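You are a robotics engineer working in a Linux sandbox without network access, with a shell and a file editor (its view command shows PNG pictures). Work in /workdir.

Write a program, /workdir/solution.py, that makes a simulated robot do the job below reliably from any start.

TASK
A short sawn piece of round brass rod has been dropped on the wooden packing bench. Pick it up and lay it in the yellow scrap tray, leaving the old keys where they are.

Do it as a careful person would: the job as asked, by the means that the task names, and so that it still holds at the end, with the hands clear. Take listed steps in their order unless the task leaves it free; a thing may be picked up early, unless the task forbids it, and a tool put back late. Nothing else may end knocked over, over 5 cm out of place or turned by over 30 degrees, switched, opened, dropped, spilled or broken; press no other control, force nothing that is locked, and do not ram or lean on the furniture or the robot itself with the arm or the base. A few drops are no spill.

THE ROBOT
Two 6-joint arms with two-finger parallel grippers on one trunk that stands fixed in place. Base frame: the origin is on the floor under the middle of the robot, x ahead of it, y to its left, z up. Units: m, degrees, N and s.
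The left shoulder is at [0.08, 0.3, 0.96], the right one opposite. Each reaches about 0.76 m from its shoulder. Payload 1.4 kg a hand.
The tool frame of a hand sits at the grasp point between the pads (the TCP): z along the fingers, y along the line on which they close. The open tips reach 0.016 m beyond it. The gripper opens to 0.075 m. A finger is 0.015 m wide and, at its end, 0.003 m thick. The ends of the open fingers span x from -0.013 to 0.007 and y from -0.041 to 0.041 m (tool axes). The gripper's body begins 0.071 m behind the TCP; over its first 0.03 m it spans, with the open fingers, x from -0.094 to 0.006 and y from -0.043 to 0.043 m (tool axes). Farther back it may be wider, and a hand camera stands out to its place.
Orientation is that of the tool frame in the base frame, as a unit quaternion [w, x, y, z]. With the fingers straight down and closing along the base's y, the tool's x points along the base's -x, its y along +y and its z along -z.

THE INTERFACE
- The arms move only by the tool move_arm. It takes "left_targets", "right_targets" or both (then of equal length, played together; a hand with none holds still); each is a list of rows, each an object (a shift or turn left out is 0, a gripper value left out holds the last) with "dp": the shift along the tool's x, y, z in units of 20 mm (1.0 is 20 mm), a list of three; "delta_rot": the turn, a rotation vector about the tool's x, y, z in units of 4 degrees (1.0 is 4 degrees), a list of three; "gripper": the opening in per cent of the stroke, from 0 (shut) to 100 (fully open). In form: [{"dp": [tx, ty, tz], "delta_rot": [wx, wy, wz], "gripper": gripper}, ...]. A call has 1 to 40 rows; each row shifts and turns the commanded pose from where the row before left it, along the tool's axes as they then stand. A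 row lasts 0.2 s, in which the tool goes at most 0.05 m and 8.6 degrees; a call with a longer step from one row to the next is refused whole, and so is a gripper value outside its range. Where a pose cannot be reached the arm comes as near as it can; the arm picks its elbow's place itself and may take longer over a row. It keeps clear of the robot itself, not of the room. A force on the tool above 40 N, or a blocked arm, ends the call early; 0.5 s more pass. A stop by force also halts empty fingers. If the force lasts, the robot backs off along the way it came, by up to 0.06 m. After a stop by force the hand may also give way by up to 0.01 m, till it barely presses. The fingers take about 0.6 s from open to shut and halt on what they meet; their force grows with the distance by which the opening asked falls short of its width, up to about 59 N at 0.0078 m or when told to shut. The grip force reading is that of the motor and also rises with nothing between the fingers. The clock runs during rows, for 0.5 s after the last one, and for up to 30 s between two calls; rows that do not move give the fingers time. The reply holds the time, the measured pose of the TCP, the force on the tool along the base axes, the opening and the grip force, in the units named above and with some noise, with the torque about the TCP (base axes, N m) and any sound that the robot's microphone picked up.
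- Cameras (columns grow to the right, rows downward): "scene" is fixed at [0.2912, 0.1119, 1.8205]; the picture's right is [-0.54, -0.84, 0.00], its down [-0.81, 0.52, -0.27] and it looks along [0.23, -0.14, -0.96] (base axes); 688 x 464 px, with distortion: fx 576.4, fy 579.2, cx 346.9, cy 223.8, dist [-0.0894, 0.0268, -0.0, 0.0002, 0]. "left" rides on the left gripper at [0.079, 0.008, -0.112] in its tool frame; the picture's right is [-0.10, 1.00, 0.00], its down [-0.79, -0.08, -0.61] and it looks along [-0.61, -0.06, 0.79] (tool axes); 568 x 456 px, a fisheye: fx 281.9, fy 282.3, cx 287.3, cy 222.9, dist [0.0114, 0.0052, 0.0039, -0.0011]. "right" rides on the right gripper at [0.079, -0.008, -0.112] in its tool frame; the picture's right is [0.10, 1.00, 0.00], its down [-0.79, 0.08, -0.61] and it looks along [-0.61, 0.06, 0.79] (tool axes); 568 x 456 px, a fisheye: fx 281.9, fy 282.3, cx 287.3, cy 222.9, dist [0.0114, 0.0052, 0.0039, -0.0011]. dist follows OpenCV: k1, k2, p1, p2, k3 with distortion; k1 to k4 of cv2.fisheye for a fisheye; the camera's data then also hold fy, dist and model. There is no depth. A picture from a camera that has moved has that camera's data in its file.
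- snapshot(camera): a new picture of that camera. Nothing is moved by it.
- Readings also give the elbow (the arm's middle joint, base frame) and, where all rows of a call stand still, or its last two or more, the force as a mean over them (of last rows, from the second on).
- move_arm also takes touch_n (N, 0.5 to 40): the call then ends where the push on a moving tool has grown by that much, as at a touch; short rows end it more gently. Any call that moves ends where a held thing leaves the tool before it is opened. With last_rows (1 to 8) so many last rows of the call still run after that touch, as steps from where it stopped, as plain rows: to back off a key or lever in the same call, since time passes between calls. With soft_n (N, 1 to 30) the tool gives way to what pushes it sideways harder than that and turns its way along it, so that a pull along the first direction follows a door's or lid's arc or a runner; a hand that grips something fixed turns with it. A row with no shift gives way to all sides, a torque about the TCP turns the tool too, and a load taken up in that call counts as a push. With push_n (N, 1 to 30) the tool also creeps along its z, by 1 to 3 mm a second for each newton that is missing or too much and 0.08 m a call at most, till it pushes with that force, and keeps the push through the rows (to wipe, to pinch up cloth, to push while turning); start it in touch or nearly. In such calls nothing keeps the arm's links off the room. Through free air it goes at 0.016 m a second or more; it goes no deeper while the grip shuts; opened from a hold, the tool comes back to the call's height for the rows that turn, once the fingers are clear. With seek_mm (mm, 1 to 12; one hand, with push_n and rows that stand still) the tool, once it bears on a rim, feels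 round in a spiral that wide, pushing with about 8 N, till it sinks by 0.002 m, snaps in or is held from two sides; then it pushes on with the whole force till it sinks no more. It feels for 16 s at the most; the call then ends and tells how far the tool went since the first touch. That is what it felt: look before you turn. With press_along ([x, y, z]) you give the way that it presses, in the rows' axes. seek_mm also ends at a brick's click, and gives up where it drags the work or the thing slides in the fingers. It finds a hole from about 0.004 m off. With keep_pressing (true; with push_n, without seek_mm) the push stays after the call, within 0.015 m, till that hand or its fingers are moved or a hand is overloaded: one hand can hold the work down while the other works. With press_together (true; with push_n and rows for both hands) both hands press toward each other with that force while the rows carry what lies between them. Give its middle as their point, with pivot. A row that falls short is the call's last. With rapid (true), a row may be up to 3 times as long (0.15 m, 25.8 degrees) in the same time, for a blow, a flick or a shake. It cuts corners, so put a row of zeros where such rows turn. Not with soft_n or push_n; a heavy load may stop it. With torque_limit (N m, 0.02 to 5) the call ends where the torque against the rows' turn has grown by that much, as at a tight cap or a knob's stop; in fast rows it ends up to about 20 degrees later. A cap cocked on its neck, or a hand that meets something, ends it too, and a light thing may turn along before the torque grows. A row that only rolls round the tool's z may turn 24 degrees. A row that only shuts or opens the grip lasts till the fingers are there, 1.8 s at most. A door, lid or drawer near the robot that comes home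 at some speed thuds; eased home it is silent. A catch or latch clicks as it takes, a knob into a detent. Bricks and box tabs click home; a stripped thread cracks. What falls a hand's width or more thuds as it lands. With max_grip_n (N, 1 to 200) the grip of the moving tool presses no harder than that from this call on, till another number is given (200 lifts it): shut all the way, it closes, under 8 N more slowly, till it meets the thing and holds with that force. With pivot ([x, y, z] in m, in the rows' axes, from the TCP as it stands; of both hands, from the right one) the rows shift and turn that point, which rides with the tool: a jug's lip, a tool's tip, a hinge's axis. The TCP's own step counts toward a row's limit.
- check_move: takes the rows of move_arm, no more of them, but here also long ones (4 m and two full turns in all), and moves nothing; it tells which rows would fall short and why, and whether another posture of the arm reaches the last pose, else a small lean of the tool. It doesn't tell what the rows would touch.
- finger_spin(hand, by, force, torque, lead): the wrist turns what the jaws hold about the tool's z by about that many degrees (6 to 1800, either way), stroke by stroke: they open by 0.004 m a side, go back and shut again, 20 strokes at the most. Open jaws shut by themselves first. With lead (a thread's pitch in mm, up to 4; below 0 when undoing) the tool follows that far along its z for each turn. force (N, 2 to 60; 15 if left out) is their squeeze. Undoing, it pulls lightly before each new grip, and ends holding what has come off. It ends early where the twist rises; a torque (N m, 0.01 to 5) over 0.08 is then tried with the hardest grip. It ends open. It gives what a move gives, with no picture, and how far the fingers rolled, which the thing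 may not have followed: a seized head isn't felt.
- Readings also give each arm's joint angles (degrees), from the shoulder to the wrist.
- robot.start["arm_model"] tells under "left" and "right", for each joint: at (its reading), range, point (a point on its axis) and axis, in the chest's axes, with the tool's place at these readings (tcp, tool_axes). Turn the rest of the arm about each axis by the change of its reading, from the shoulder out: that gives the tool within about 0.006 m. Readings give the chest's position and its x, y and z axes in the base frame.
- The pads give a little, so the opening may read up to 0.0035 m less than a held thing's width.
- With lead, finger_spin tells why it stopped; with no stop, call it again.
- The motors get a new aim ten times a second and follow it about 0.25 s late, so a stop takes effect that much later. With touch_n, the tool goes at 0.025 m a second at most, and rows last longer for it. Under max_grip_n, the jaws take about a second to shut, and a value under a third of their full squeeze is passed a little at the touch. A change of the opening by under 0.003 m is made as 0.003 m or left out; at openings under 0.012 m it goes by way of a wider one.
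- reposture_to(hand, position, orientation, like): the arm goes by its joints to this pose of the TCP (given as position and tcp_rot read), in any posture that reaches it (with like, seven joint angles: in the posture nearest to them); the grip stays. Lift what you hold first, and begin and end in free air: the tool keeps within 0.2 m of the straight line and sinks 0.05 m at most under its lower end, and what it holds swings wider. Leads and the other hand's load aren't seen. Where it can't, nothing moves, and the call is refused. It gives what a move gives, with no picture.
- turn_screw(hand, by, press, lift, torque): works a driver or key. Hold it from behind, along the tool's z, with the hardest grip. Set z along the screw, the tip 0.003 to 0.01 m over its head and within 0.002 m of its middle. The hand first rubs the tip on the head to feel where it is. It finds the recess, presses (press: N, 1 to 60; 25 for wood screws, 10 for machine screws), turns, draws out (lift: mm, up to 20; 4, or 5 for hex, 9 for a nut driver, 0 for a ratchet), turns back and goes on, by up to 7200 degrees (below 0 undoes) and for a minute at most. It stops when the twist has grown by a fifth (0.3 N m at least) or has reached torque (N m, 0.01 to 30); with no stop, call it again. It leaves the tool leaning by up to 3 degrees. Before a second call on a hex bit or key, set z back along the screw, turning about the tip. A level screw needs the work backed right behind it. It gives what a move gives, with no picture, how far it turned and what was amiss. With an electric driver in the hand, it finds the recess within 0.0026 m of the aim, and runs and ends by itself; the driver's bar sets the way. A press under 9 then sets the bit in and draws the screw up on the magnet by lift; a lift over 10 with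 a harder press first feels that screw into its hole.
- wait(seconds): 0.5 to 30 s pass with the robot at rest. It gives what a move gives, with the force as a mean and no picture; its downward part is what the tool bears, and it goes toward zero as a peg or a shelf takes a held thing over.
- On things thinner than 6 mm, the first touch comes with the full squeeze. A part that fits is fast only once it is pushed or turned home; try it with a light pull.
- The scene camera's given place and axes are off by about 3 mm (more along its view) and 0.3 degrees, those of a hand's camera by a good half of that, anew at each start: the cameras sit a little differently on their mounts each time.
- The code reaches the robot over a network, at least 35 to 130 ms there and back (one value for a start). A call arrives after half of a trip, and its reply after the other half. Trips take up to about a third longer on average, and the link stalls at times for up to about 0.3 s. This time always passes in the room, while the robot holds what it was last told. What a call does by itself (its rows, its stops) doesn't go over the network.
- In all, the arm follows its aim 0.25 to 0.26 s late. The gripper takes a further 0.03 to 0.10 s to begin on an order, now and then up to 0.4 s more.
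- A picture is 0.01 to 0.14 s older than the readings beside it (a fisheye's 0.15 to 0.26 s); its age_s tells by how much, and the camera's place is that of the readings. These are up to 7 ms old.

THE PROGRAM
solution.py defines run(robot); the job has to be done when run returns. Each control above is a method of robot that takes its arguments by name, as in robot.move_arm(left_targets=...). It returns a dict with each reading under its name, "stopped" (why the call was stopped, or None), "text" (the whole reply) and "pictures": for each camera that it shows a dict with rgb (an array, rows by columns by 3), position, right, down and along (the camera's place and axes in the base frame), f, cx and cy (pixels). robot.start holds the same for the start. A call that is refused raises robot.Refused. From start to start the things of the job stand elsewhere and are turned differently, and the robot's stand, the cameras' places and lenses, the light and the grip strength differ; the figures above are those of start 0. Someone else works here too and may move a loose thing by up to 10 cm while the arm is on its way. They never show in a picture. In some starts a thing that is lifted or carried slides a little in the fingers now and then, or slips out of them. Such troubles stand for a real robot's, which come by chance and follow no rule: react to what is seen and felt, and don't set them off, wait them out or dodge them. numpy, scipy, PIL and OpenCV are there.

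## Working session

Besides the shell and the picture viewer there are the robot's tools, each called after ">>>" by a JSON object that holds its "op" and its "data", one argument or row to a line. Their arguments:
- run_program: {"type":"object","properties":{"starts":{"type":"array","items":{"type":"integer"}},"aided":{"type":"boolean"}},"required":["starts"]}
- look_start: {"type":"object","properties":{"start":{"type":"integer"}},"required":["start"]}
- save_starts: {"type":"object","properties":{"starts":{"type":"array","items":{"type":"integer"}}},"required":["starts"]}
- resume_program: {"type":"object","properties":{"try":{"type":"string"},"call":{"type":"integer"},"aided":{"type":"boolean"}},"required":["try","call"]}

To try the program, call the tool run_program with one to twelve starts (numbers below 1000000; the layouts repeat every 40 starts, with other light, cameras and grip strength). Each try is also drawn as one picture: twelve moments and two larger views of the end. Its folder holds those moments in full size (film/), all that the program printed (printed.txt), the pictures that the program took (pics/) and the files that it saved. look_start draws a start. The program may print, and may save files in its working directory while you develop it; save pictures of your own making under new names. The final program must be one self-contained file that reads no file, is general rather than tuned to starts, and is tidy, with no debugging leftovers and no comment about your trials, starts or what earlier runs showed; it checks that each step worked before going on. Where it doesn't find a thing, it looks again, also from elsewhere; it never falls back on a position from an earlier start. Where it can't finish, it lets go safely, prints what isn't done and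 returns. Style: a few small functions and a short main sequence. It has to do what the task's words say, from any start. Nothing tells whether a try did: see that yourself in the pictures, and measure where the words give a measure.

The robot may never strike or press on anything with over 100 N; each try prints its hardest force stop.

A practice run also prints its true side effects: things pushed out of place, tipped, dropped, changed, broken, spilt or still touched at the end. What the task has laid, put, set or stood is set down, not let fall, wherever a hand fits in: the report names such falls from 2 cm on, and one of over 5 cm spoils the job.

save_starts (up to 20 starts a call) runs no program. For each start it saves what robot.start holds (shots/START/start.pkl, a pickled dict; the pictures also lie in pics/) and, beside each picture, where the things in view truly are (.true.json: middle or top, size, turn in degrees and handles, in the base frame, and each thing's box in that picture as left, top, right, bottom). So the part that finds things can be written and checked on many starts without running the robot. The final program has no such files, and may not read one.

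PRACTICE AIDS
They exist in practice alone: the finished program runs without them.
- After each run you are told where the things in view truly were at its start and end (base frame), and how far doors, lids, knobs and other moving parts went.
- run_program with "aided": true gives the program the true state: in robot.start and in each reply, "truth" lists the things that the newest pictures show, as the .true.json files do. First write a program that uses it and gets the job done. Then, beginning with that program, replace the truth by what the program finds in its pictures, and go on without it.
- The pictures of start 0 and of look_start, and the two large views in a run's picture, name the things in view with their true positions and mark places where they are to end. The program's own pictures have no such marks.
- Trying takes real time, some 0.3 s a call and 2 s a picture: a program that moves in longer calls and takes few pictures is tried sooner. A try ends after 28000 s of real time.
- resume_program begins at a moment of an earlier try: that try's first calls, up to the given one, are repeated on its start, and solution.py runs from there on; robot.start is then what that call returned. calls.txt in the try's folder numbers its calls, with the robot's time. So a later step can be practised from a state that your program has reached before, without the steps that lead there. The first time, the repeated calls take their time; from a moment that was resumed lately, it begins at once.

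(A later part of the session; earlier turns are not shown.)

```bash
cd /workdir && grep -v 'travel\|snap' runs/020_start1034/log.txt | cut -c1-250 | sed 's/stopped in row/row/; s/(left hand): the held thing left the tool; the commanded pose is now the measured one/SLIP/' | head -90
```

```text
STATE 0 (0.886, [0.88, 0.893]) beyond [117. 141. 129.] rel -17 tray [0.587 0.035] 145.0
   grip (array([  0.5671,   0.2763,   0.8974, -53.2481,  30.    ,   0.    ]), 0, 0.07) 0.002492547360268429
  11.5 l pick_up.1.1      [0.5664, 0.2757, 0.937] e[-1. -1. -5.] F[3. 0. 1.] w0.0700 g0  ROD [0.571, 0.271, 0.886] y128.0 t0
  12.6 l sink.1.1         [0.5659, 0.2754, 0.9118] e[-1. -1. -6.] F[ 8. -0.  1.] w0.0700 g0  ROD [0.571, 0.271, 0.886] y128.0 t0
  14.0 l sink.0.3         [0.5661, 0.2751, 0.8984] e[-1. -1.  9.] F[ 7. -0.  6.] w0.0699 g0  ROD [0.571, 0.271, 0.886] y128.0 t0
  14.9 l sink.0.3         [0.5661, 0.2762, 0.8973] e[-1. -0. 21.] F[ 4.  1. 10.] w0.0695 g0  ROD [0.571, 0.271, 0.886] y128.0 t0
  17.3 l shut.2.3         [0.5723, 0.2771, 0.8965] e[ 5.  1. 20.] F[-0.  0.  5.] w0.0112 g51  ROD [0.574, 0.273, 0.886] y130.0 t0
  19.3 l lift.0.6         [0.5667, 0.2764, 0.9326] e[ -0.   0. -24.] F[0. 1. 0.] w0.0000 g35 row 5 SLIP ROD [0.566, 0.272, 0.886] y127.0 t0
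Setback a move of the left arm ended early (row 5 SLIP)
STATE 1 (0.886, [0.88, 0.893]) beyond [115. 139. 127.] rel -18 tray [0.587 0.035] 145.0
   grip (array([  0.5621,   0.2772,   0.8974, -53.1673,  30.    ,   0.    ]), 0, 0.07) 4.477604438994069e-05
  29.1 l pick_up.1.1      [0.5613, 0.2751, 0.9367] e[-1. -2. -6.] F[ 6. -0.  2.] w0.0699 g0  ROD [0.637, 0.248, 0.886] y127.0 t0
  30.5 l sink.1.1         [0.5614, 0.2755, 0.9106] e[-1. -2. -7.] F[13.  0.  1.] w0.0699 g0  ROD [0.637, 0.248, 0.886] y127.0 t0
  32.0 l sink.0.4         [0.5615, 0.2759, 0.8977] e[-1. -1.  9.] F[ 5. -0.  6.] w0.0695 g0  ROD [0.637, 0.248, 0.886] y127.0 t0
  33.0 l sink.0.9         [0.5615, 0.2751, 0.8969] e[-1. -2. 21.] F[ 2.  1. 11.] w0.0694 g0  ROD [0.637, 0.248, 0.886] y127.0 t0
  35.6 l shut.2.3         [0.566, 0.2766, 0.8966] e[ 4. -1. 21.] F[-0.  0.  6.] w0.0000 g36  ROD [0.637, 0.248, 0.886] y127.0 t0
Setback the rod is not in the left hand
STATE 2 (0.886, [0.88, 0.893]) beyond [136. 161. 148.] rel -18 tray [0.587 0.035] 145.0
   grip (array([  0.6306,   0.2544,   0.8968, -45.1497,  40.    ,   0.    ]), 0, 0.07) 0.15441351405212705
  46.1 l pick_up.0.2      [0.6297, 0.2533, 0.9451] e[-1. -1.  3.] F[ 5. -0.  2.] w0.0704 g0  ROD [0.637, 0.248, 0.886] y127.0 t0
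  47.3 l sink.1.0         [0.6298, 0.2539, 0.9076] e[-1. -0. -9.] F[ 4. -0.  2.] w0.0704 g0  ROD [0.637, 0.248, 0.886] y127.0 t0
  48.9 l sink.0.4         [0.6298, 0.2535, 0.8984] e[-1. -1. 13.] F[7. 2. 7.] w0.0700 g0  ROD [0.637, 0.248, 0.886] y127.0 t0
  49.8 l sink.1.0         [0.6295, 0.2532, 0.8976] e[-1. -1. 21.] F[5. 1. 8.] w0.0700 g0  ROD [0.637, 0.248, 0.886] y127.0 t0
  52.5 l shut.3.1         [0.6364, 0.2555, 0.8966] e[ 6.  1. 20.] F[-4.  0.  4.] w0.0112 g51  ROD [0.641, 0.25, 0.887] y137.0 t2
  55.0 l lift.0.7         [0.6234, 0.2551, 0.9564] e[-5.  1. -0.] F[ 2. -0.  1.] w0.0000 g35 row 10 SLIP ROD [0.672, 0.266, 0.886] y83.0 t180
Setback a move of the left arm ended early (row 10 SLIP)
STATE 3 (0.886, [0.88, 0.893]) beyond [148. 218. 183.] rel -62 tray [0.587 0.035] 145.0
   grip (array([ 0.6658,  0.258 ,  0.8978, 41.8202, 40.    , -8.    ]), 0, 0.07) 6.485681422676034
  65.2 l pick_up.0.4      [0.6479, 0.2584, 0.9553] e[-2. -1.  8.] F[ 6. -1.  3.] w0.0697 g0  ROD [0.672, 0.266, 0.886] y83.0 t180
  66.4 l sink.0.2         [0.6574, 0.2584, 0.9292] e[-3.  0.  7.] F[-3.  0. -0.] w0.0697 g0  ROD [0.672, 0.266, 0.886] y83.0 t180
  67.6 l sink.0.8         [0.665, 0.2563, 0.9178] e[-0. -2. 11.] F[ 4. -0.  2.] w0.0697 g0  ROD [0.672, 0.266, 0.886] y83.0 t180
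  68.6 l sink.0.4         [0.6654, 0.2566, 0.9038] e[-0. -1.  8.] F[12. -2.  4.] w0.0697 g0  ROD [0.672, 0.266, 0.886] y83.0 t180
  69.6 l sink.1.2         [0.6655, 0.2581, 0.9028] e[-0.  0. 21.] F[ 7. -2.  6.] w0.0697 g1  ROD [0.672, 0.266, 0.886] y83.0 t180
  72.4 l shut.3.1         [0.6733, 0.2572, 0.8989] e[ 8. -1. 21.] F[ 6. -2.  5.] w0.0114 g51  ROD [0.686, 0.264, 0.886] y42.0 t179
  73.8 l lift.0.8         [0.6533, 0.2587, 0.9297] e[  9.  -1. -29.] F[-2.  1. -2.] w0.0000 g39 row 6 SLIP ROD [0.674, 0.265, 0.886] y42.0 t180
Setback a move of the left arm ended early (row 6 SLIP)
STATE 4 (0.886, [0.88, 0.893]) beyond [144. 222. 183.] rel 77 tray [0.587 0.035] 145.0
   grip (array([ 0.6655,  0.2606,  0.8973, 21.7375, 40.    , -4.    ]), 0, 0.07) 1.1286477590131616
  84.5 l pick_up.0.3      [0.6574, 0.2612, 0.9509] e[-5.  0.  6.] F[-12.   2.  -2.] w0.0704 g0  ROD [0.674, 0.265, 0.886] y42.0 t180
  85.7 l sink.0.5         [0.6618, 0.2613, 0.9171] e[-4.  1. -3.] F[ 8. -1.  2.] w0.0704 g0  ROD [0.674, 0.265, 0.886] y42.0 t180
  87.0 l sink.0.6         [0.6628, 0.2615, 0.9006] e[-3.  1.  5.] F[ 9. -2.  5.] w0.0704 g1  ROD [0.674, 0.265, 0.886] y42.0 t180
  88.2 l sink.1.2         [0.6628, 0.2622, 0.8994] e[-3.  2. 21.] F[ 6. -2.  8.] w0.0704 g0  ROD [0.674, 0.265, 0.886] y42.0 t180
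  91.6 l shut.2.6         [0.671, 0.2617, 0.8979] e[ 5.  1. 21.] F[-9.  0.  1.] w0.0112 g51  ROD [0.681, 0.265, 0.887] y23.0 t177
  94.4 l lift.1.0         [0.6514, 0.2617, 0.9561] e[-5.  1. -2.] F[-1.  1. -1.] w0.0112 g51  ROD [0.66, 0.265, 0.943] y23.0 t176
  97.1 l run.7.4          [0.5281, 0.1246, 0.951] e[22. 23. -5.] F[-1. -0.  0.] w0.0000 g35 row 9 SLIP ROD [0.549, 0.131, 0.886] y-20.0 t179 TRAY [0.586, 0.02
Setback a move of the left arm ended early (row 9 SLIP)
STATE 5 (0.886, [0.88, 0.893]) beyond [50. 20. 12.] rel 12 tray [0.586 0.029] 148.0
   grip (array([  0.5358,   0.1361,   0.8974, -24.0653,  20.    ,   0.    ]), 0.01, 0.07) 1.0501681069124698
 106.5 l pick_up.0.8      [0.5352, 0.1375, 0.939] e[-1.  1. -3.] F[14. -5.  4.] w0.0700 g0  ROD [0.549, 0.131, 0.886] y-20.0 t179
 107.7 l sink.0.7         [0.5354, 0.1372, 0.9136] e[-0.  1. -4.] F[12. -4.  2.] w0.0700 g0  ROD [0.549, 0.131, 0.886] y-20.0 t179
 109.1 l sink.0.5         [0.5347, 0.1371, 0.8983] e[-1.  1.  7.] F[ 7. -4.  6.] w0.0700 g0  ROD [0.549, 0.131, 0.886] y-20.0 t179
 110.2 l sink.0.7         [0.5348, 0.1379, 0.8973] e[-1.  2. 21.] F[ 5. -2. 10.] w0.0700 g0  ROD [0.549, 0.131, 0.886] y-20.0 t179
 112.8 l shut.1.5         [0.5378, 0.1365, 0.8973] e[ 2.  0. 21.] F[-2.  2.  6.] w0.0112 g51  ROD [0.551, 0.133, 0.886] y-21.0 t180
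 115.6 l lift.1.2         [0.5348, 0.1379, 0.9514] e[-1.  2. -6.] F[ 5. -1.  0.] w0.0112 g51  ROD [0.547, 0.134, 0.938] y-21.0 t177
 117.5 l run.0.9          [0.5309, -0.0007, 0.954] e[-1.  1. -2.] F[10. -5.  3.] w0.0112 g51  ROD [0.543, -0.009, 0.942] y-36.0 t168
 118.8 l run.0.7          [0.5313, -0.001, 0.9537] e[-1.  1. -2.] F[ 3. -2.  0.] w0.0401 g0  ROD [0.513, -0.032, 0.886] y-11.0 t90
   dropped at [ 0.5397 -0.0083] 0.001166456552251366
STATE 6 (0.886, [0.88, 0.893]) beyond [50. 21. 35.] rel 21 tray [0.586 0.029] 148.0
   grip (array([ 0.4993, -0.0316,  0.8974, 20.609 , 20.    ,  0.    ]), 0.01, 0.07) 2.4171957995172693
 129.1 r pick_up.1.0      [0.4988, -0.0322, 0.9469] e[-0. -1.  4.] F[2. 1. 2.] w0.0700 g0  ROD [0.513, -0.032, 0.886] y-11.0 t90
 130.3 r sink.1.6         [0.4991, -0.0314, 0.9111] e[-0.  0. -6.] F[8. 6. 2.] w0.0700 g0  ROD [0.513, -0.032, 0.886] y-11.0 t90
 131.8 r sink.0.8         [0.498, -0.0318, 0.9012] e[-1. -0. 12.] F[5. 4. 6.] w0.0699 g0  ROD [0.513, -0.032, 0.886] y-11.0 t90
 132.8 r sink.0.4         [0.4982, -0.032, 0.9003] e[-1. -0. 21.] F[ 5.  3. 10.] w0.0699 g0  ROD [0.513, -0.032, 0.886] y-11.0 t90
 135.4 r shut.2.0         [0.5034, -0.0415, 0.8992] e[  4. -10.  20.] F[-0. -1.  7.] w0.0112 g51  ROD [0.514, -0.043, 0.886] y19.0 t88
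 137.9 r lift.0.8         [0.4935, -0.0389, 0.9575] e[ 0. -4. -2.] F[-1. -2. -0.] w0.0112 g51  ROD [0.503, -0.038, 0.944] y20.0 t87
 139.5 r run.2.1          [0.4931, 0.0718, 0.9429] e[ -3.  -3. -13.] F[-4. -4. -3.] w0.0112 g51  ROD [0.503, 0.076, 0.93] y35.0 t86
 140.9 r run.1.6          [0.4944, 0.073, 0.9471] e[-2. -2. -9.] F[-1.  1. -0.] w0.0403 g0  ROD [0.356, 0.093, 0.167] y119.0 t102
   dropped at [0.5042 0.081 ] 0.02190878285451521
STATE 7 (0.006, [0.0, 0.013]) beyond [194. 115. 155.] rel -10 tray [0.586 0.029] 148.0
   grip (array([  0.33  ,   0.053 ,   0.896 , -42.4527,   0.    ,   0.    ]), 0, 0.07) 7.111439065440708
 151.0 l pick_up.0.3      [0.3301, 0.0538, 0.9425] e[0. 1. 1.] F[ 2. -2.  1.] w0.0702 g0  ROD [0.33, 0.053, 0.006] y-42.0 t0
 152.2 l sink.0.7         [0.3304, 0.0532, 0.92] e[0. 0. 4.] F[ 2. -1.  2.] w0.0702 g0  ROD [0.33, 0.053, 0.006] y-42.0 t0
 153.3 l sink.1.0         [0.3303, 0.0525, 0.9037] e[ 0. -1.  6.] F[ 4. -2.  2.] w0.0702 g0  ROD [0.33, 0.053, 0.006] y-42.0 t0
 154.5 l sink.1.0         [0.3305, 0.0531, 0.8869] e[1. 0. 5.] F[0. 0. 2.] w0.0702 g0  ROD [0.33, 0.053, 0.006] y-42.0 t0
 155.7 l sink.1.1         [0.3309, 0.0521, 0.8691] e[ 1. -1.  4.] F[-0.  0.  2.] w0.0702 g0  ROD [0.33, 0.053, 0.006] y-42.0 t0
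 158.2 l shut.0.7         [0.3309, 0.053, 0.8669] e[1. 0. 2.] F[-1.  1.  0.] w0.0000 g39  ROD [0.33, 0.053, 0.006] y-42.0 t0
Setback the rod is not in the left hand
STATE 8 (0.006, [0.0, 0.013]) beyond [194. 115. 155.] rel -10 tray [0.586 0.029] 148.0
   grip (array([  0.33  ,   0.053 ,   0.896 , -42.4527,   0.    ,   0.    ]), 0, 0.07) 7.111439065440708
 167.7 l pick_up.1.0      [0.3313, 0.0524, 0.9468] e[ 1. -1.  6.] F[-0. -1.  2.] w0.0699 g0  ROD [0.33, 0.053, 0.006] y-42.0 t0
 168.9 l sink.1.0         [0.33, 0.0522, 0.9218] e[ 0. -1.  6.] F[ 1. -1.  3.] w0.0699 g0  ROD [0.33, 0.053, 0.006] y-42.0 t0
 170.1 l sink.0.9         [0.3297, 0.0538, 0.9062] e[-0.  1.  6.] F[-0. -0.  2.] w0.0699 g0  ROD [0.33, 0.053, 0.006] y-42.0 t0
 171.2 l sink.1.0         [0.3305, 0.053, 0.8905] e[1. 0. 6.] F[ 0. -1.  2.] w0.0699 g0  ROD [0.33, 0.053, 0.006] y-42.0 t0
 172.4 l sink.1.0         [0.33, 0.053, 0.8739] e[0. 0. 5.] F[0. 0. 2.] w0.0699 g0  ROD [0.33, 0.053, 0.006] y-42.0 t0
 173.5 l sink.1.0         [0.33, 0.0522, 0.8562] e[ 0. -1.  4.] F[ 2. -2.  2.] w0.0699 g0  ROD [0.33, 0.053, 0.006] y-42.0 t0
 176.0 l shut.0.7         [0.33, 0.0538, 0.8546] e[0. 1. 3.] F[-0.  1.  1.] w0.0000 g39  ROD [0.33, 0.053, 0.006] y-42.0 t0
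Setback the rod is not in the left hand
STATE 9 (0.006, [0.0, 0.013]) beyond [194. 115. 155.] rel -10 tray [0.586 0.029] 148.0
   grip (array([  0.33  ,   0.053 ,   0.896 , -42.4527,   0.    ,   0.    ]), 0, 0.07) 7.111439065440708
 185.7 l pick_up.0.2      [0.3312, 0.0531, 0.9433] e[1. 0. 2.] F[ 2. -2.  2.] w0.0697 g0  ROD [0.33, 0.053, 0.006] y-42.0 t0
```

```bash
cd /workdir && python3 - <<'E'
import pickle,sys
sys.path.insert(0,'dev')
from main import *
L=pickle.load(open('runs/019_start1012/log.pkl','rb'))
c,cam,r,last=L[1]; p=r['pictures'][cam]
im=cv2.resize(p['rgb'],None,fx=2,fy=2)[...,::-1].copy()
pos=np.array(last[cam+'_position']); R=Rotation.from_quat(np.roll(last[cam+'_tcp_rot'],-1)).as_matrix(); w=last[cam+'_gripper_width']
def proj(P):
    d=pos+R@P-p['position']; x,y,z=(d@p[a] for a in('right','down','along')); o=np.hypot(x,y); a=np.arctan2(o,z); k=p['dist']; rr=a*np.polyval([k[3],k[2],k[1],k[0],1],a*a)
    return int(2*(p['cx']+p['f']*rr*x/o)),int(2*(p['cy']+p['fy']*rr*y/o))
for k in np.linspace(0,1,7):
    for s in(-1,1):
        cv2.circle(im,proj(np.array([.007,s*(w/2+.003+.025*k),.016-.072*k])),3,(0,0,255),-1)
        cv2.circle(im,proj(np.array([.007,s*(w/2),.016-.072*k])),3,(0,255,0),-1)
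cv2.imwrite('pics/v8.png',im)
E
```

```text
(no output)
```

View /workdir/pics/v8.png

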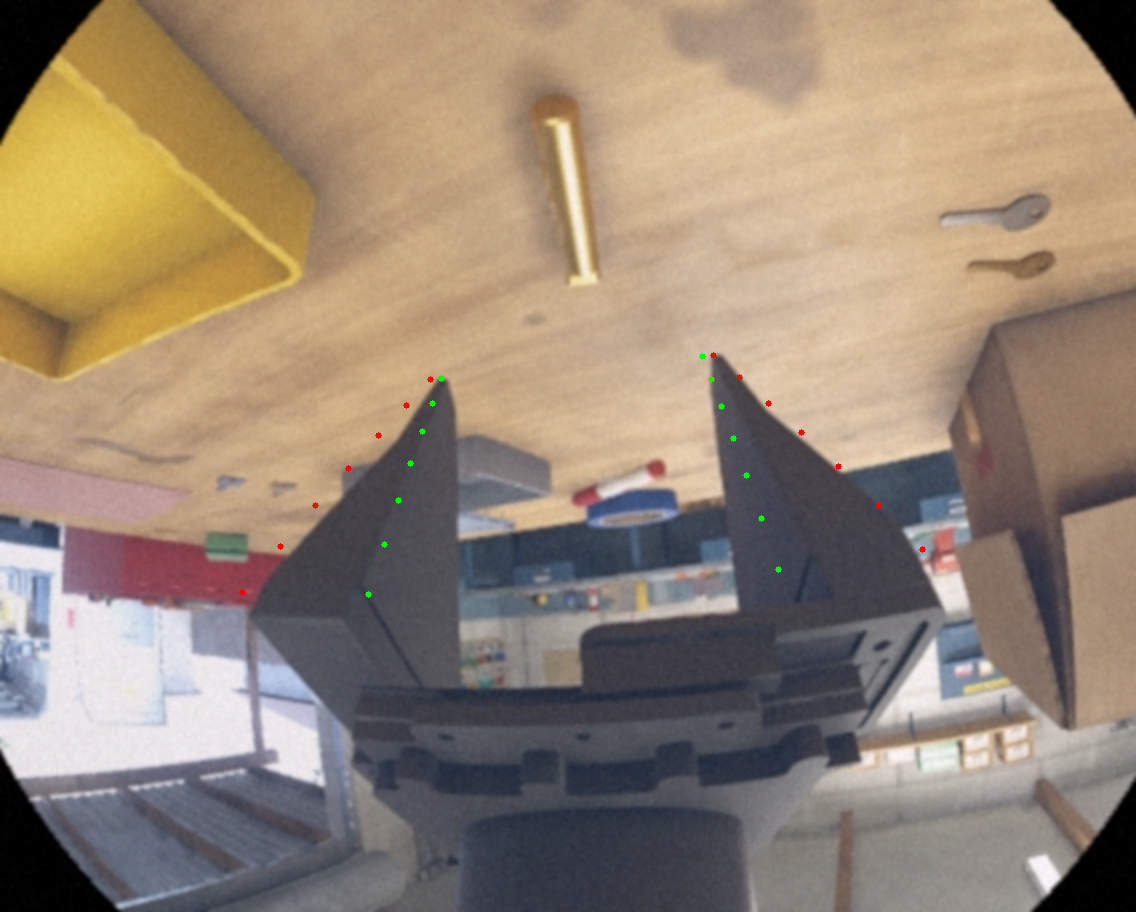

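```bash
cd /workdir && cat -n dev/main.py | sed -n 1,330p
```

```text
     1	"""Pick the brass rod off the bench and lay it in the yellow scrap tray.
     2	
     3	Each round looks at the bench and does one thing: it carries the rod to the tray, or to
     4	a clear spot where the other arm can take over, or draws it nearer if it is out of reach.
     5	
     6	A pose is [x, y, z, heading, tilt, lean] in m and degrees. The fingers close across the
     7	heading; tilt swings their tips toward the heading, lean swings them to its left.
     8	"""
     9	from collections import namedtuple
    10	
    11	import cv2
    12	import numpy as np
    13	from scipy.interpolate import RegularGridInterpolator
    14	from scipy.spatial.transform import Rotation
    15	
    16	BENCH = 0.88                    # height of the bench top
    17	ROD_LENGTH, ROD_RADIUS = 0.08, 0.006
    18	TRAY_SIZE, TRAY_RIM = np.array([0.15, 0.11]), 0.03
    19	STROKE = 0.075                  # the gripper's full opening
    20	REACH = 0.508                   # shoulder to wrist, with the elbow still a little bent
    21	CARRY, TRAVEL = 0.06, 0.1       # heights at which the rod and an empty hand cross the bench
    22	PRESS = 0.022                   # how far the aim runs ahead of a sinking hand
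    23	YELLOW = 0.15                   # yellowness from which a place is surely not wood
    24	ROUNDS = 16
    25	UP = np.array([0, 0, 1.0, 0, 0, 0])
    26	FINGERS_DOWN = np.diag([-1.0, 1.0, -1.0])
    27	CELL = 0.002                    # pictures are laid flat on a grid of this pitch
    28	GRID = np.stack(np.meshgrid(np.arange(0.1, 0.95, CELL), np.arange(-0.9, 0.9, CELL), indexing="ij"), -1)
    29	
    30	Thing = namedtuple("Thing", "xy heading score", defaults=[0])
    31	Scene = namedtuple("Scene", "rod tray room")
    32	Grip = namedtuple("Grip", "cost hand pose offset opening")
    33	
    34	
    35	class Setback(Exception):
    36	    """A step did not work; the next round begins with a new look."""
    37	
    38	
    39	class Impasse(Exception):
    40	    """Further rounds would not help."""
    41	
    42	
    43	# ---------------------------------------------------------------- geometry
    44	
    45	def direction(degrees):
    46	    return np.stack([np.cos(np.radians(degrees)), np.sin(np.radians(degrees))], -1)
    47	
    48	
    49	def bearing(vector):
    50	    return np.degrees(np.arctan2(vector[..., 1], vector[..., 0]))
    51	
    52	
    53	def length(vector):
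    54	    return np.linalg.norm(vector, axis=-1)
    55	
    56	
    57	def line_angle(degrees):
    58	    """The same line's angle within -90 to 90 degrees."""
    59	    return (degrees + 90) % 180 - 90
    60	
    61	
    62	def beyond_outline(thing, xy, size=TRAY_SIZE):
    63	    """How far points lie outside a thing's oblong outline; below 0 inside it."""
    64	    local = (xy - thing.xy) @ direction(thing.heading + np.array([0, 90])).T
    65	    beyond = abs(local) - np.divide(size, 2)
    66	    return np.maximum(beyond[..., 0], beyond[..., 1])
    67	
    68	
    69	def ends(rod):
    70	    return rod.xy + np.outer([-0.5, 0.5], ROD_LENGTH * direction(rod.heading))
    71	
    72	
    73	def orientation(pose):
    74	    angles = pose[..., [3, 5, 4]] * [1, 1, -1]
    75	    return Rotation.from_euler("ZXY", angles, degrees=True).as_matrix() @ FINGERS_DOWN
    76	
    77	
    78	def level(distance, heading):
    79	    """A level shift of a pose."""
    80	    return distance * direction(heading) @ np.eye(2, 6)
    81	
    82	
    83	def at_height(pose, z):
    84	    return pose + (z - pose[2]) * UP
    85	
    86	
    87	def combinations(*values):
    88	    return [column.ravel() for column in np.meshgrid(*values, indexing="ij")]
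    89	
    90	
    91	# ---------------------------------------------------------------- seeing
    92	
    93	def top_view(picture, height):
    94	    """The picture laid flat at a height over the bench; NaN where it shows nothing."""
    95	    points = np.dstack([GRID, np.full(GRID.shape[:2], BENCH + height)]) - picture["position"]
    96	    x, y, z = (points @ picture[axis] for axis in ("right", "down", "along"))
    97	    k, off_axis = picture["dist"], np.hypot(x, y) + 1e-9
    98	    if picture["model"] == "fisheye":
    99	        angle = np.arctan2(off_axis, z)
   100	        radius = angle * np.polyval([k[3], k[2], k[1], k[0], 1], angle ** 2)
   101	    else:
   102	        slope = off_axis / z
   103	        radius = slope * np.polyval([k[4], k[1], k[0], 1], slope ** 2)
   104	    column = picture["cx"] + picture["f"] * radius * x / off_axis
   105	    row = picture["cy"] + picture["fy"] * radius * y / off_axis
   106	    rgb = cv2.GaussianBlur(np.float32(picture["rgb"]), (0, 0), 0.7)
   107	    return cv2.remap(rgb, np.float32(column), np.float32(row), cv2.INTER_LINEAR, borderValue=(np.nan,) * 3)
   108	
   109	
   110	def yellowness(picture, height, focus=None):
   111	    """Map of how much yellower than the bench's wood each place is, whatever the light.
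   112	
   113	    The wood gives the commonest shade in the yellower half of the work area, or of the area round a focus.
   114	    """
   115	    _, green, blue = np.log(top_view(picture, height) + 8).transpose(2, 0, 1)
   116	    shade = green - blue
   117	    area = abs(length(GRID) - 0.7) < 0.2 if focus is None else length(GRID - focus) < 0.1
   118	    sample = shade[area & np.isfinite(shade)]
   119	    if not sample.size:
   120	        raise Setback("the camera does not show the bench")
   121	    steps = np.float32(np.percentile(sample, np.arange(45, 101)))
   122	    return shade - steps[(steps[12:] - steps[:-12]).argmin() + 6]
   123	
   124	
   125	def fine_detail(picture, height):
   126	    """Map of how much each place differs from its close surroundings, in any colour."""
   127	    shades = np.log(top_view(picture, height) + 8)
   128	    return 2 * abs(shades - cv2.GaussianBlur(shades, (0, 0), 1.5)).max(-1)
   129	
   130	
   131	def shifted(image, offset):
   132	    """A map's value at every place plus an offset."""
   133	    return np.roll(image, tuple(-np.round(offset / CELL).astype(int)), (0, 1))
   134	
   135	
   136	def find_bar(contrast, allowed, span=ROD_LENGTH, headings=range(0, 180, 5)):
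   137	    """The rod-wide ridge that stands out over the whole span (a key is too short), or None."""
   138	    levelled = np.clip(np.nan_to_num(contrast), -0.02, YELLOW)
   139	    without_glints = cv2.morphologyEx(levelled, cv2.MORPH_CLOSE, np.ones((3, 3)))
   140	    smooth = cv2.GaussianBlur(without_glints, (0, 0), 1)
   141	    best, best_score = None, 0.045
   142	    for heading in headings:
   143	        along, aside = direction(heading), 0.013 * direction(heading + 90)
   144	        ridge = smooth - np.maximum(shifted(smooth, aside), shifted(smooth, -aside))
   145	        piece = sum(shifted(ridge, step * along) for step in (-0.003, 0, 0.003)) / 3
   146	        pieces = [shifted(piece, step * span * along) for step in np.linspace(-0.41, 0.41, 5)]
   147	        score = np.min(pieces, 0) * allowed
   148	        if score.max() > best_score:
   149	            peak = GRID.reshape(-1, 2)[score.argmax()]
   150	            crest = (score > 0.7 * score.max()) & (length(GRID - peak) < span / 2)
   151	            best_score = score.max()
   152	            best = Thing(GRID[crest].mean(0), heading, best_score)
   153	    find_bar.score = best_score
   154	    return best
   155	
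   156	
   157	def find_tray(picture, last=None):
   158	    """The yellow patch with the tray's outline. Given its last place, a hand may hide most of it."""
   159	    yellow = yellowness(picture, TRAY_RIM / 2)
   160	    evidence = np.float32(yellow > YELLOW) - np.float32(abs(yellow) < 0.07)
   161	    spill = np.float32((yellow > YELLOW) | np.isnan(yellow) & (last is None))
   162	    window = GRID[:121, :121] - GRID[60, 60]
   163	    best, best_score = None, 0.72 if last is None else -0.1
   164	    for heading in range(0, 180, 3):
   165	        outside = beyond_outline(Thing(0, heading), window)
   166	        inside, around = np.float32(outside < 0.002), np.float32(abs(outside - 0.016) < 0.01)
   167	        score = (cv2.filter2D(evidence, -1, inside) - 2 * cv2.filter2D(spill, -1, around)) / inside.sum()
   168	        if last is not None:
   169	            shift = length(GRID - last.xy)
   170	            score = score - 0.002 * abs(line_angle(heading - last.heading)) - 1.5 * shift - (shift > 0.15)
   171	        if score.max() > best_score:
   172	            best, best_score = Thing(GRID.reshape(-1, 2)[score.argmax()], heading), score.max()
   173	    find_tray.score = best_score
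   174	    return best
   175	
   176	
   177	def find_on_bench(picture, tray, margin=0.006):
   178	    """The rod outside the tray: a yellowish bar that is not part of a larger patch or cut off by the view."""
   179	    eye = picture["position"]
   180	    at_rim = GRID + (eye[:2] - GRID) * (TRAY_RIM - ROD_RADIUS) / (eye[2] - BENCH - ROD_RADIUS)
   181	    outside = np.minimum(beyond_outline(tray, GRID), beyond_outline(tray, at_rim)) > margin
   182	    yellow = np.nan_to_num(yellowness(picture, ROD_RADIUS), nan=1) * outside
   183	    _, patch, sizes, _ = cv2.connectedComponentsWithStats(np.uint8(yellow > YELLOW))
   184	    large = (patch > 0) & (sizes[patch, cv2.CC_STAT_AREA] * CELL ** 2 > 5 * ROD_LENGTH * ROD_RADIUS)
   185	    return find_bar(yellow, outside & (cv2.dilate(np.uint8(large), np.ones((7, 7))) == 0))
   186	
   187	
   188	def find_in_tray(picture, tray):
   189	    """The rod within the rim, where it is the only thing on a smooth floor."""
   190	    inside = beyond_outline(tray, GRID) < -0.013
   191	    return find_bar(fine_detail(picture, TRAY_RIM) * inside, inside, 0.06)
   192	
   193	
   194	def find_rod(picture, tray):
   195	    """The clearest sight of the rod. A hand's camera, whose tilt is uncertain, is trusted close by only."""
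   196	    if picture["model"] == "fisheye":
   197	        rod = find_on_bench(picture, tray, margin=0.05)
   198	        return rod if rod and length(rod.xy - picture["position"][:2]) < 0.33 else None
   199	    sights = find_on_bench(picture, tray), find_in_tray(picture, tray)
   200	    return max(filter(None, sights), key=lambda rod: rod.score, default=None)
   201	
   202	
   203	def bare_room(picture, rod):
   204	    """A function that gives the distance from points to the nearest key or other thing, the rod apart."""
   205	    yellow = cv2.medianBlur(np.nan_to_num(yellowness(picture, 0), nan=-1), 5)
   206	    bare = (yellow > -0.15) & (yellow < 0.1) | (beyond_outline(rod, GRID, (ROD_LENGTH, 2 * ROD_RADIUS)) < 0.012)
   207	    distance = cv2.distanceTransform(np.uint8(bare), cv2.DIST_L2, 3) * np.float64(CELL)
   208	    return RegularGridInterpolator((GRID[:, 0, 0], GRID[0, :, 1]), distance, bounds_error=False, fill_value=0)
   209	
   210	
   211	# ---------------------------------------------------------------- planning
   212	
   213	def wrist_place(shoulder, pose):
   214	    """How far out from and above the shoulder the wrist is, and whether its joints are within their ranges."""
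   215	    axes = orientation(pose)
   216	    x, y, z = axes[..., 0], axes[..., 1], axes[..., 2]
   217	    joint = pose[..., :3] - 0.1663 * z - 0.044 * x - [*shoulder, 0.96]
   218	    outward = joint[..., :2] / length(joint[..., :2])[..., None]
   219	    pitch = np.arctan2(-z[..., 2], (z[..., :2] * outward).sum(-1))
   220	    yaw_axis = np.concatenate([outward * np.sin(pitch)[..., None], np.cos(pitch)[..., None]], -1)
   221	    roll = np.degrees(np.arctan2((y * yaw_axis).sum(-1), -(x * yaw_axis).sum(-1)))
   222	    out, up = length(joint[..., :2]) - 0.02 - 0.074 * np.cos(pitch), joint[..., 2] + 0.074 * np.sin(pitch)
   223	    distance = np.minimum(np.hypot(out, up), REACH)
   224	    forearm_rise = np.arcsin(up / distance) - np.arccos(distance / 0.516)
   225	    return out, up, (abs(roll) < 110) & (np.degrees(pitch + forearm_rise) < 100) & (distance > 0.3)
   226	
   227	
   228	def touching(xy, heading, tilt, lean):
   229	    """Poses with the fingertips on the bench and the axis of a rod at xy between them."""
   230	    pose = np.column_stack([xy, 0 * heading, heading, tilt, lean])
   231	    axes = orientation(pose)
   232	    height = abs(axes[:, 2]) @ [0.007, 0.0085, 0.016]
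   233	    pose[:, :3] += axes[:, :, 2] * ((height - ROD_RADIUS) / axes[:, 2, 2])[:, None]
   234	    pose[:, 2] += BENCH + ROD_RADIUS
   235	    return pose
   236	
   237	
   238	def hand_points(pose, opening):
   239	    """Points on the underside of the fingers (first), the gripper's body and the camera."""
   240	    fingers = [(0.007, side * (opening / 2 + 0.003 + 0.025 * k), 0.016 - 0.072 * k)
   241	               for k in np.linspace(0, 1, 7) for side in (-1, 1)]
   242	    body = [(x, y, -0.071) for x in (-0.094, 0.006) for y in (-0.043, 0.043)]
   243	    camera = [(x, y, z) for x, z in ((0.05, -0.1), (0.091, -0.103), (0.104, -0.119)) for y in (-0.02, 0.02)]
   244	    points = np.array(fingers + [(0, 0, 0.016)] + body + camera)
   245	    return pose[:, None, :3] + points @ orientation(pose).transpose(0, 2, 1)
   246	
   247	
   248	def over(value, allowance, scale):
   249	    """A cost that grows once a value passes its allowance."""
   250	    return (np.maximum(value - allowance, 0) / scale) ** 2
   251	
   252	
   253	def pose_cost(hand, pose, opening, tray):
   254	    """The cost of stretching the arm and of bringing the hand near the bench or the tray's wall."""
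   255	    out, up, allowed = wrist_place(hand.shoulder, pose)
   256	    allowed &= wrist_place(hand.shoulder, pose + (TRAVEL - 0.015) * UP)[2]
   257	    distance = np.hypot(out, up)
   258	    points = hand_points(pose, opening)
   259	    height = points[..., 2] - BENCH
   260	    outside = beyond_outline(tray, points[..., :2])
   261	    outside[:, -10:] = np.maximum(outside[:, -10:], 0)      # only the fingers may dip into the tray
   262	    wall_gap = np.hypot(outside, np.maximum(height - TRAY_RIM, 0)).min(1)
   263	    bench_gap = height[:, -10:].min(1)
   264	    cost = over(distance, 0.49, 0.012) + over(-wall_gap, -0.025, 0.008) + over(-bench_gap, -0.04, 0.012)
   265	    return np.where(allowed & (distance < REACH) & (wall_gap > 0.004) & (bench_gap > 0.004), cost, np.inf)
   266	
   267	
   268	def tray_goals(tray):
   269	    """Rows of x, y, heading and cost: ways for the rod to lie in the tray, best far from its walls."""
   270	    along, across, turn = combinations(np.arange(-3, 4) * 0.01, np.arange(-2, 3) * 0.01, np.arange(-90, 90, 10))
   271	    xy = tray.xy + np.column_stack([along, across]) @ direction(tray.heading + np.array([0, 90]))
   272	    half = ROD_LENGTH / 2 * direction(tray.heading + turn)
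   273	    gap = -np.maximum(beyond_outline(tray, xy + half), beyond_outline(tray, xy - half))
   274	    return np.column_stack([xy, tray.heading + turn, over(-gap, -0.037, 0.009)])[gap > 0.014]
   275	
   276	
   277	def bench_goals(scene, taker):
   278	    """The same for clear spots on the bench, best where the taker can pick the rod up with ease."""
   279	    spots = GRID[::10, ::10].reshape(-1, 2)
   280	    room = scene.room(spots)
   281	    index, skew = combinations(np.flatnonzero((room > 0.05) & (beyond_outline(scene.tray, spots) > 0.05)), np.arange(-45, 46, 15))
   282	    xy = spots[index]
   283	    away = xy - taker.shoulder
   284	    cost = (5 + over(length(away), 0.54, 0.04) + over(-length(away), -0.45, 0.03) + (skew / 30) ** 2
   285	            + over(-room[index], -0.08, 0.02) + over(length(xy - scene.rod.xy), 0, 0.4))
   286	    return np.column_stack([xy, bearing(away) + skew, cost])[cost.argsort()[:400]]
   287	
   288	
   289	def plan_laying(hand, tilt, offset, goals, tray):
   290	    """Cost and pose of the best way to lay a rod down whose middle lies an offset ahead of the fingers."""
   291	    index, lean = combinations(np.arange(len(goals)), np.arange(-45, 46, 15))
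   292	    xy, heading, cost = goals[index, :2], goals[index, 2], goals[index, 3]
   293	    outward = bearing(xy - hand.shoulder)
   294	    heading = outward + line_angle(heading - outward)
   295	    pose = touching(xy - offset * direction(heading), heading, tilt + 0 * lean, lean)
   296	    cost = cost + (lean / 35) ** 2 + pose_cost(hand, pose, 0.02, tray)
   297	    return cost.min(), pose[cost.argmin()]
   298	
   299	
   300	def plan_grip(hand, tilt, offset, scene):
   301	    """The best grip with this tilt and offset. The rod may lie askew: the closing fingers turn it."""
   302	    rod = scene.rod
   303	    turn, lean = combinations(np.arange(-90, 91, 5), np.arange(-20, 21, 4))
   304	    heading = bearing(rod.xy - hand.shoulder) + turn
   305	    skew = line_angle(heading - rod.heading)
   306	    # A leaning hand sweeps the bench with its lower finger only, so the rod has to lie on that side.
   307	    aside = 0.025 * np.sin(np.radians(lean))[:, None] * direction(heading + 90)
   308	    pose = touching(rod.xy - offset * direction(heading - skew) + aside, heading, tilt + 0 * lean, lean)
   309	    # The upper fingertip must still reach down beside the rod, which lies the wider the more it is askew.
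   310	    width = 2 * ROD_RADIUS * (1 + abs(np.sin(np.radians(skew)))) / np.maximum(np.cos(np.radians(skew)), 0.1)
   311	    upper_tip = (width + 0.003) * abs(np.sin(np.radians(lean)))
   312	    grips = []
   313	    for opening, penalty in ((0.07, 0), (0.045, 2), (0.03, 4)):
   314	        cost = penalty + (upper_tip / 0.003) ** 2 + (skew * 0.07 / opening / 25) ** 2 + (offset / 0.015) ** 2
   315	        cost += over(-scene.room(hand_points(pose, opening)[:, :2, :2]).min(1), -0.016, 0.006)
   316	        cost += pose_cost(hand, pose, opening, scene.tray)
   317	        cost[(abs(skew) > 46) | (upper_tip > 0.0062)] = np.inf
   318	        grips.append(Grip(cost.min(), hand, pose[cost.argmin()], offset, opening))
   319	    return min(grips, key=lambda grip: grip.cost)
   320	
   321	
   322	def all_goals(hands, scene):
   323	    taker = min(hands, key=lambda hand: length(scene.tray.xy - hand.shoulder))
   324	    in_tray, on_bench = tray_goals(scene.tray), bench_goals(scene, taker)
   325	    on_bench[:, 3] += min(plan_laying(taker, tilt, 0.01, in_tray, scene.tray)[0] for tilt in (15, 30, 45))
   326	    return np.vstack([in_tray, on_bench])
   327	
   328	
   329	def choose_grip(hands, scene):
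   330	    """The grip that makes picking up and laying down easiest together, or None if the rod is too far."""
```

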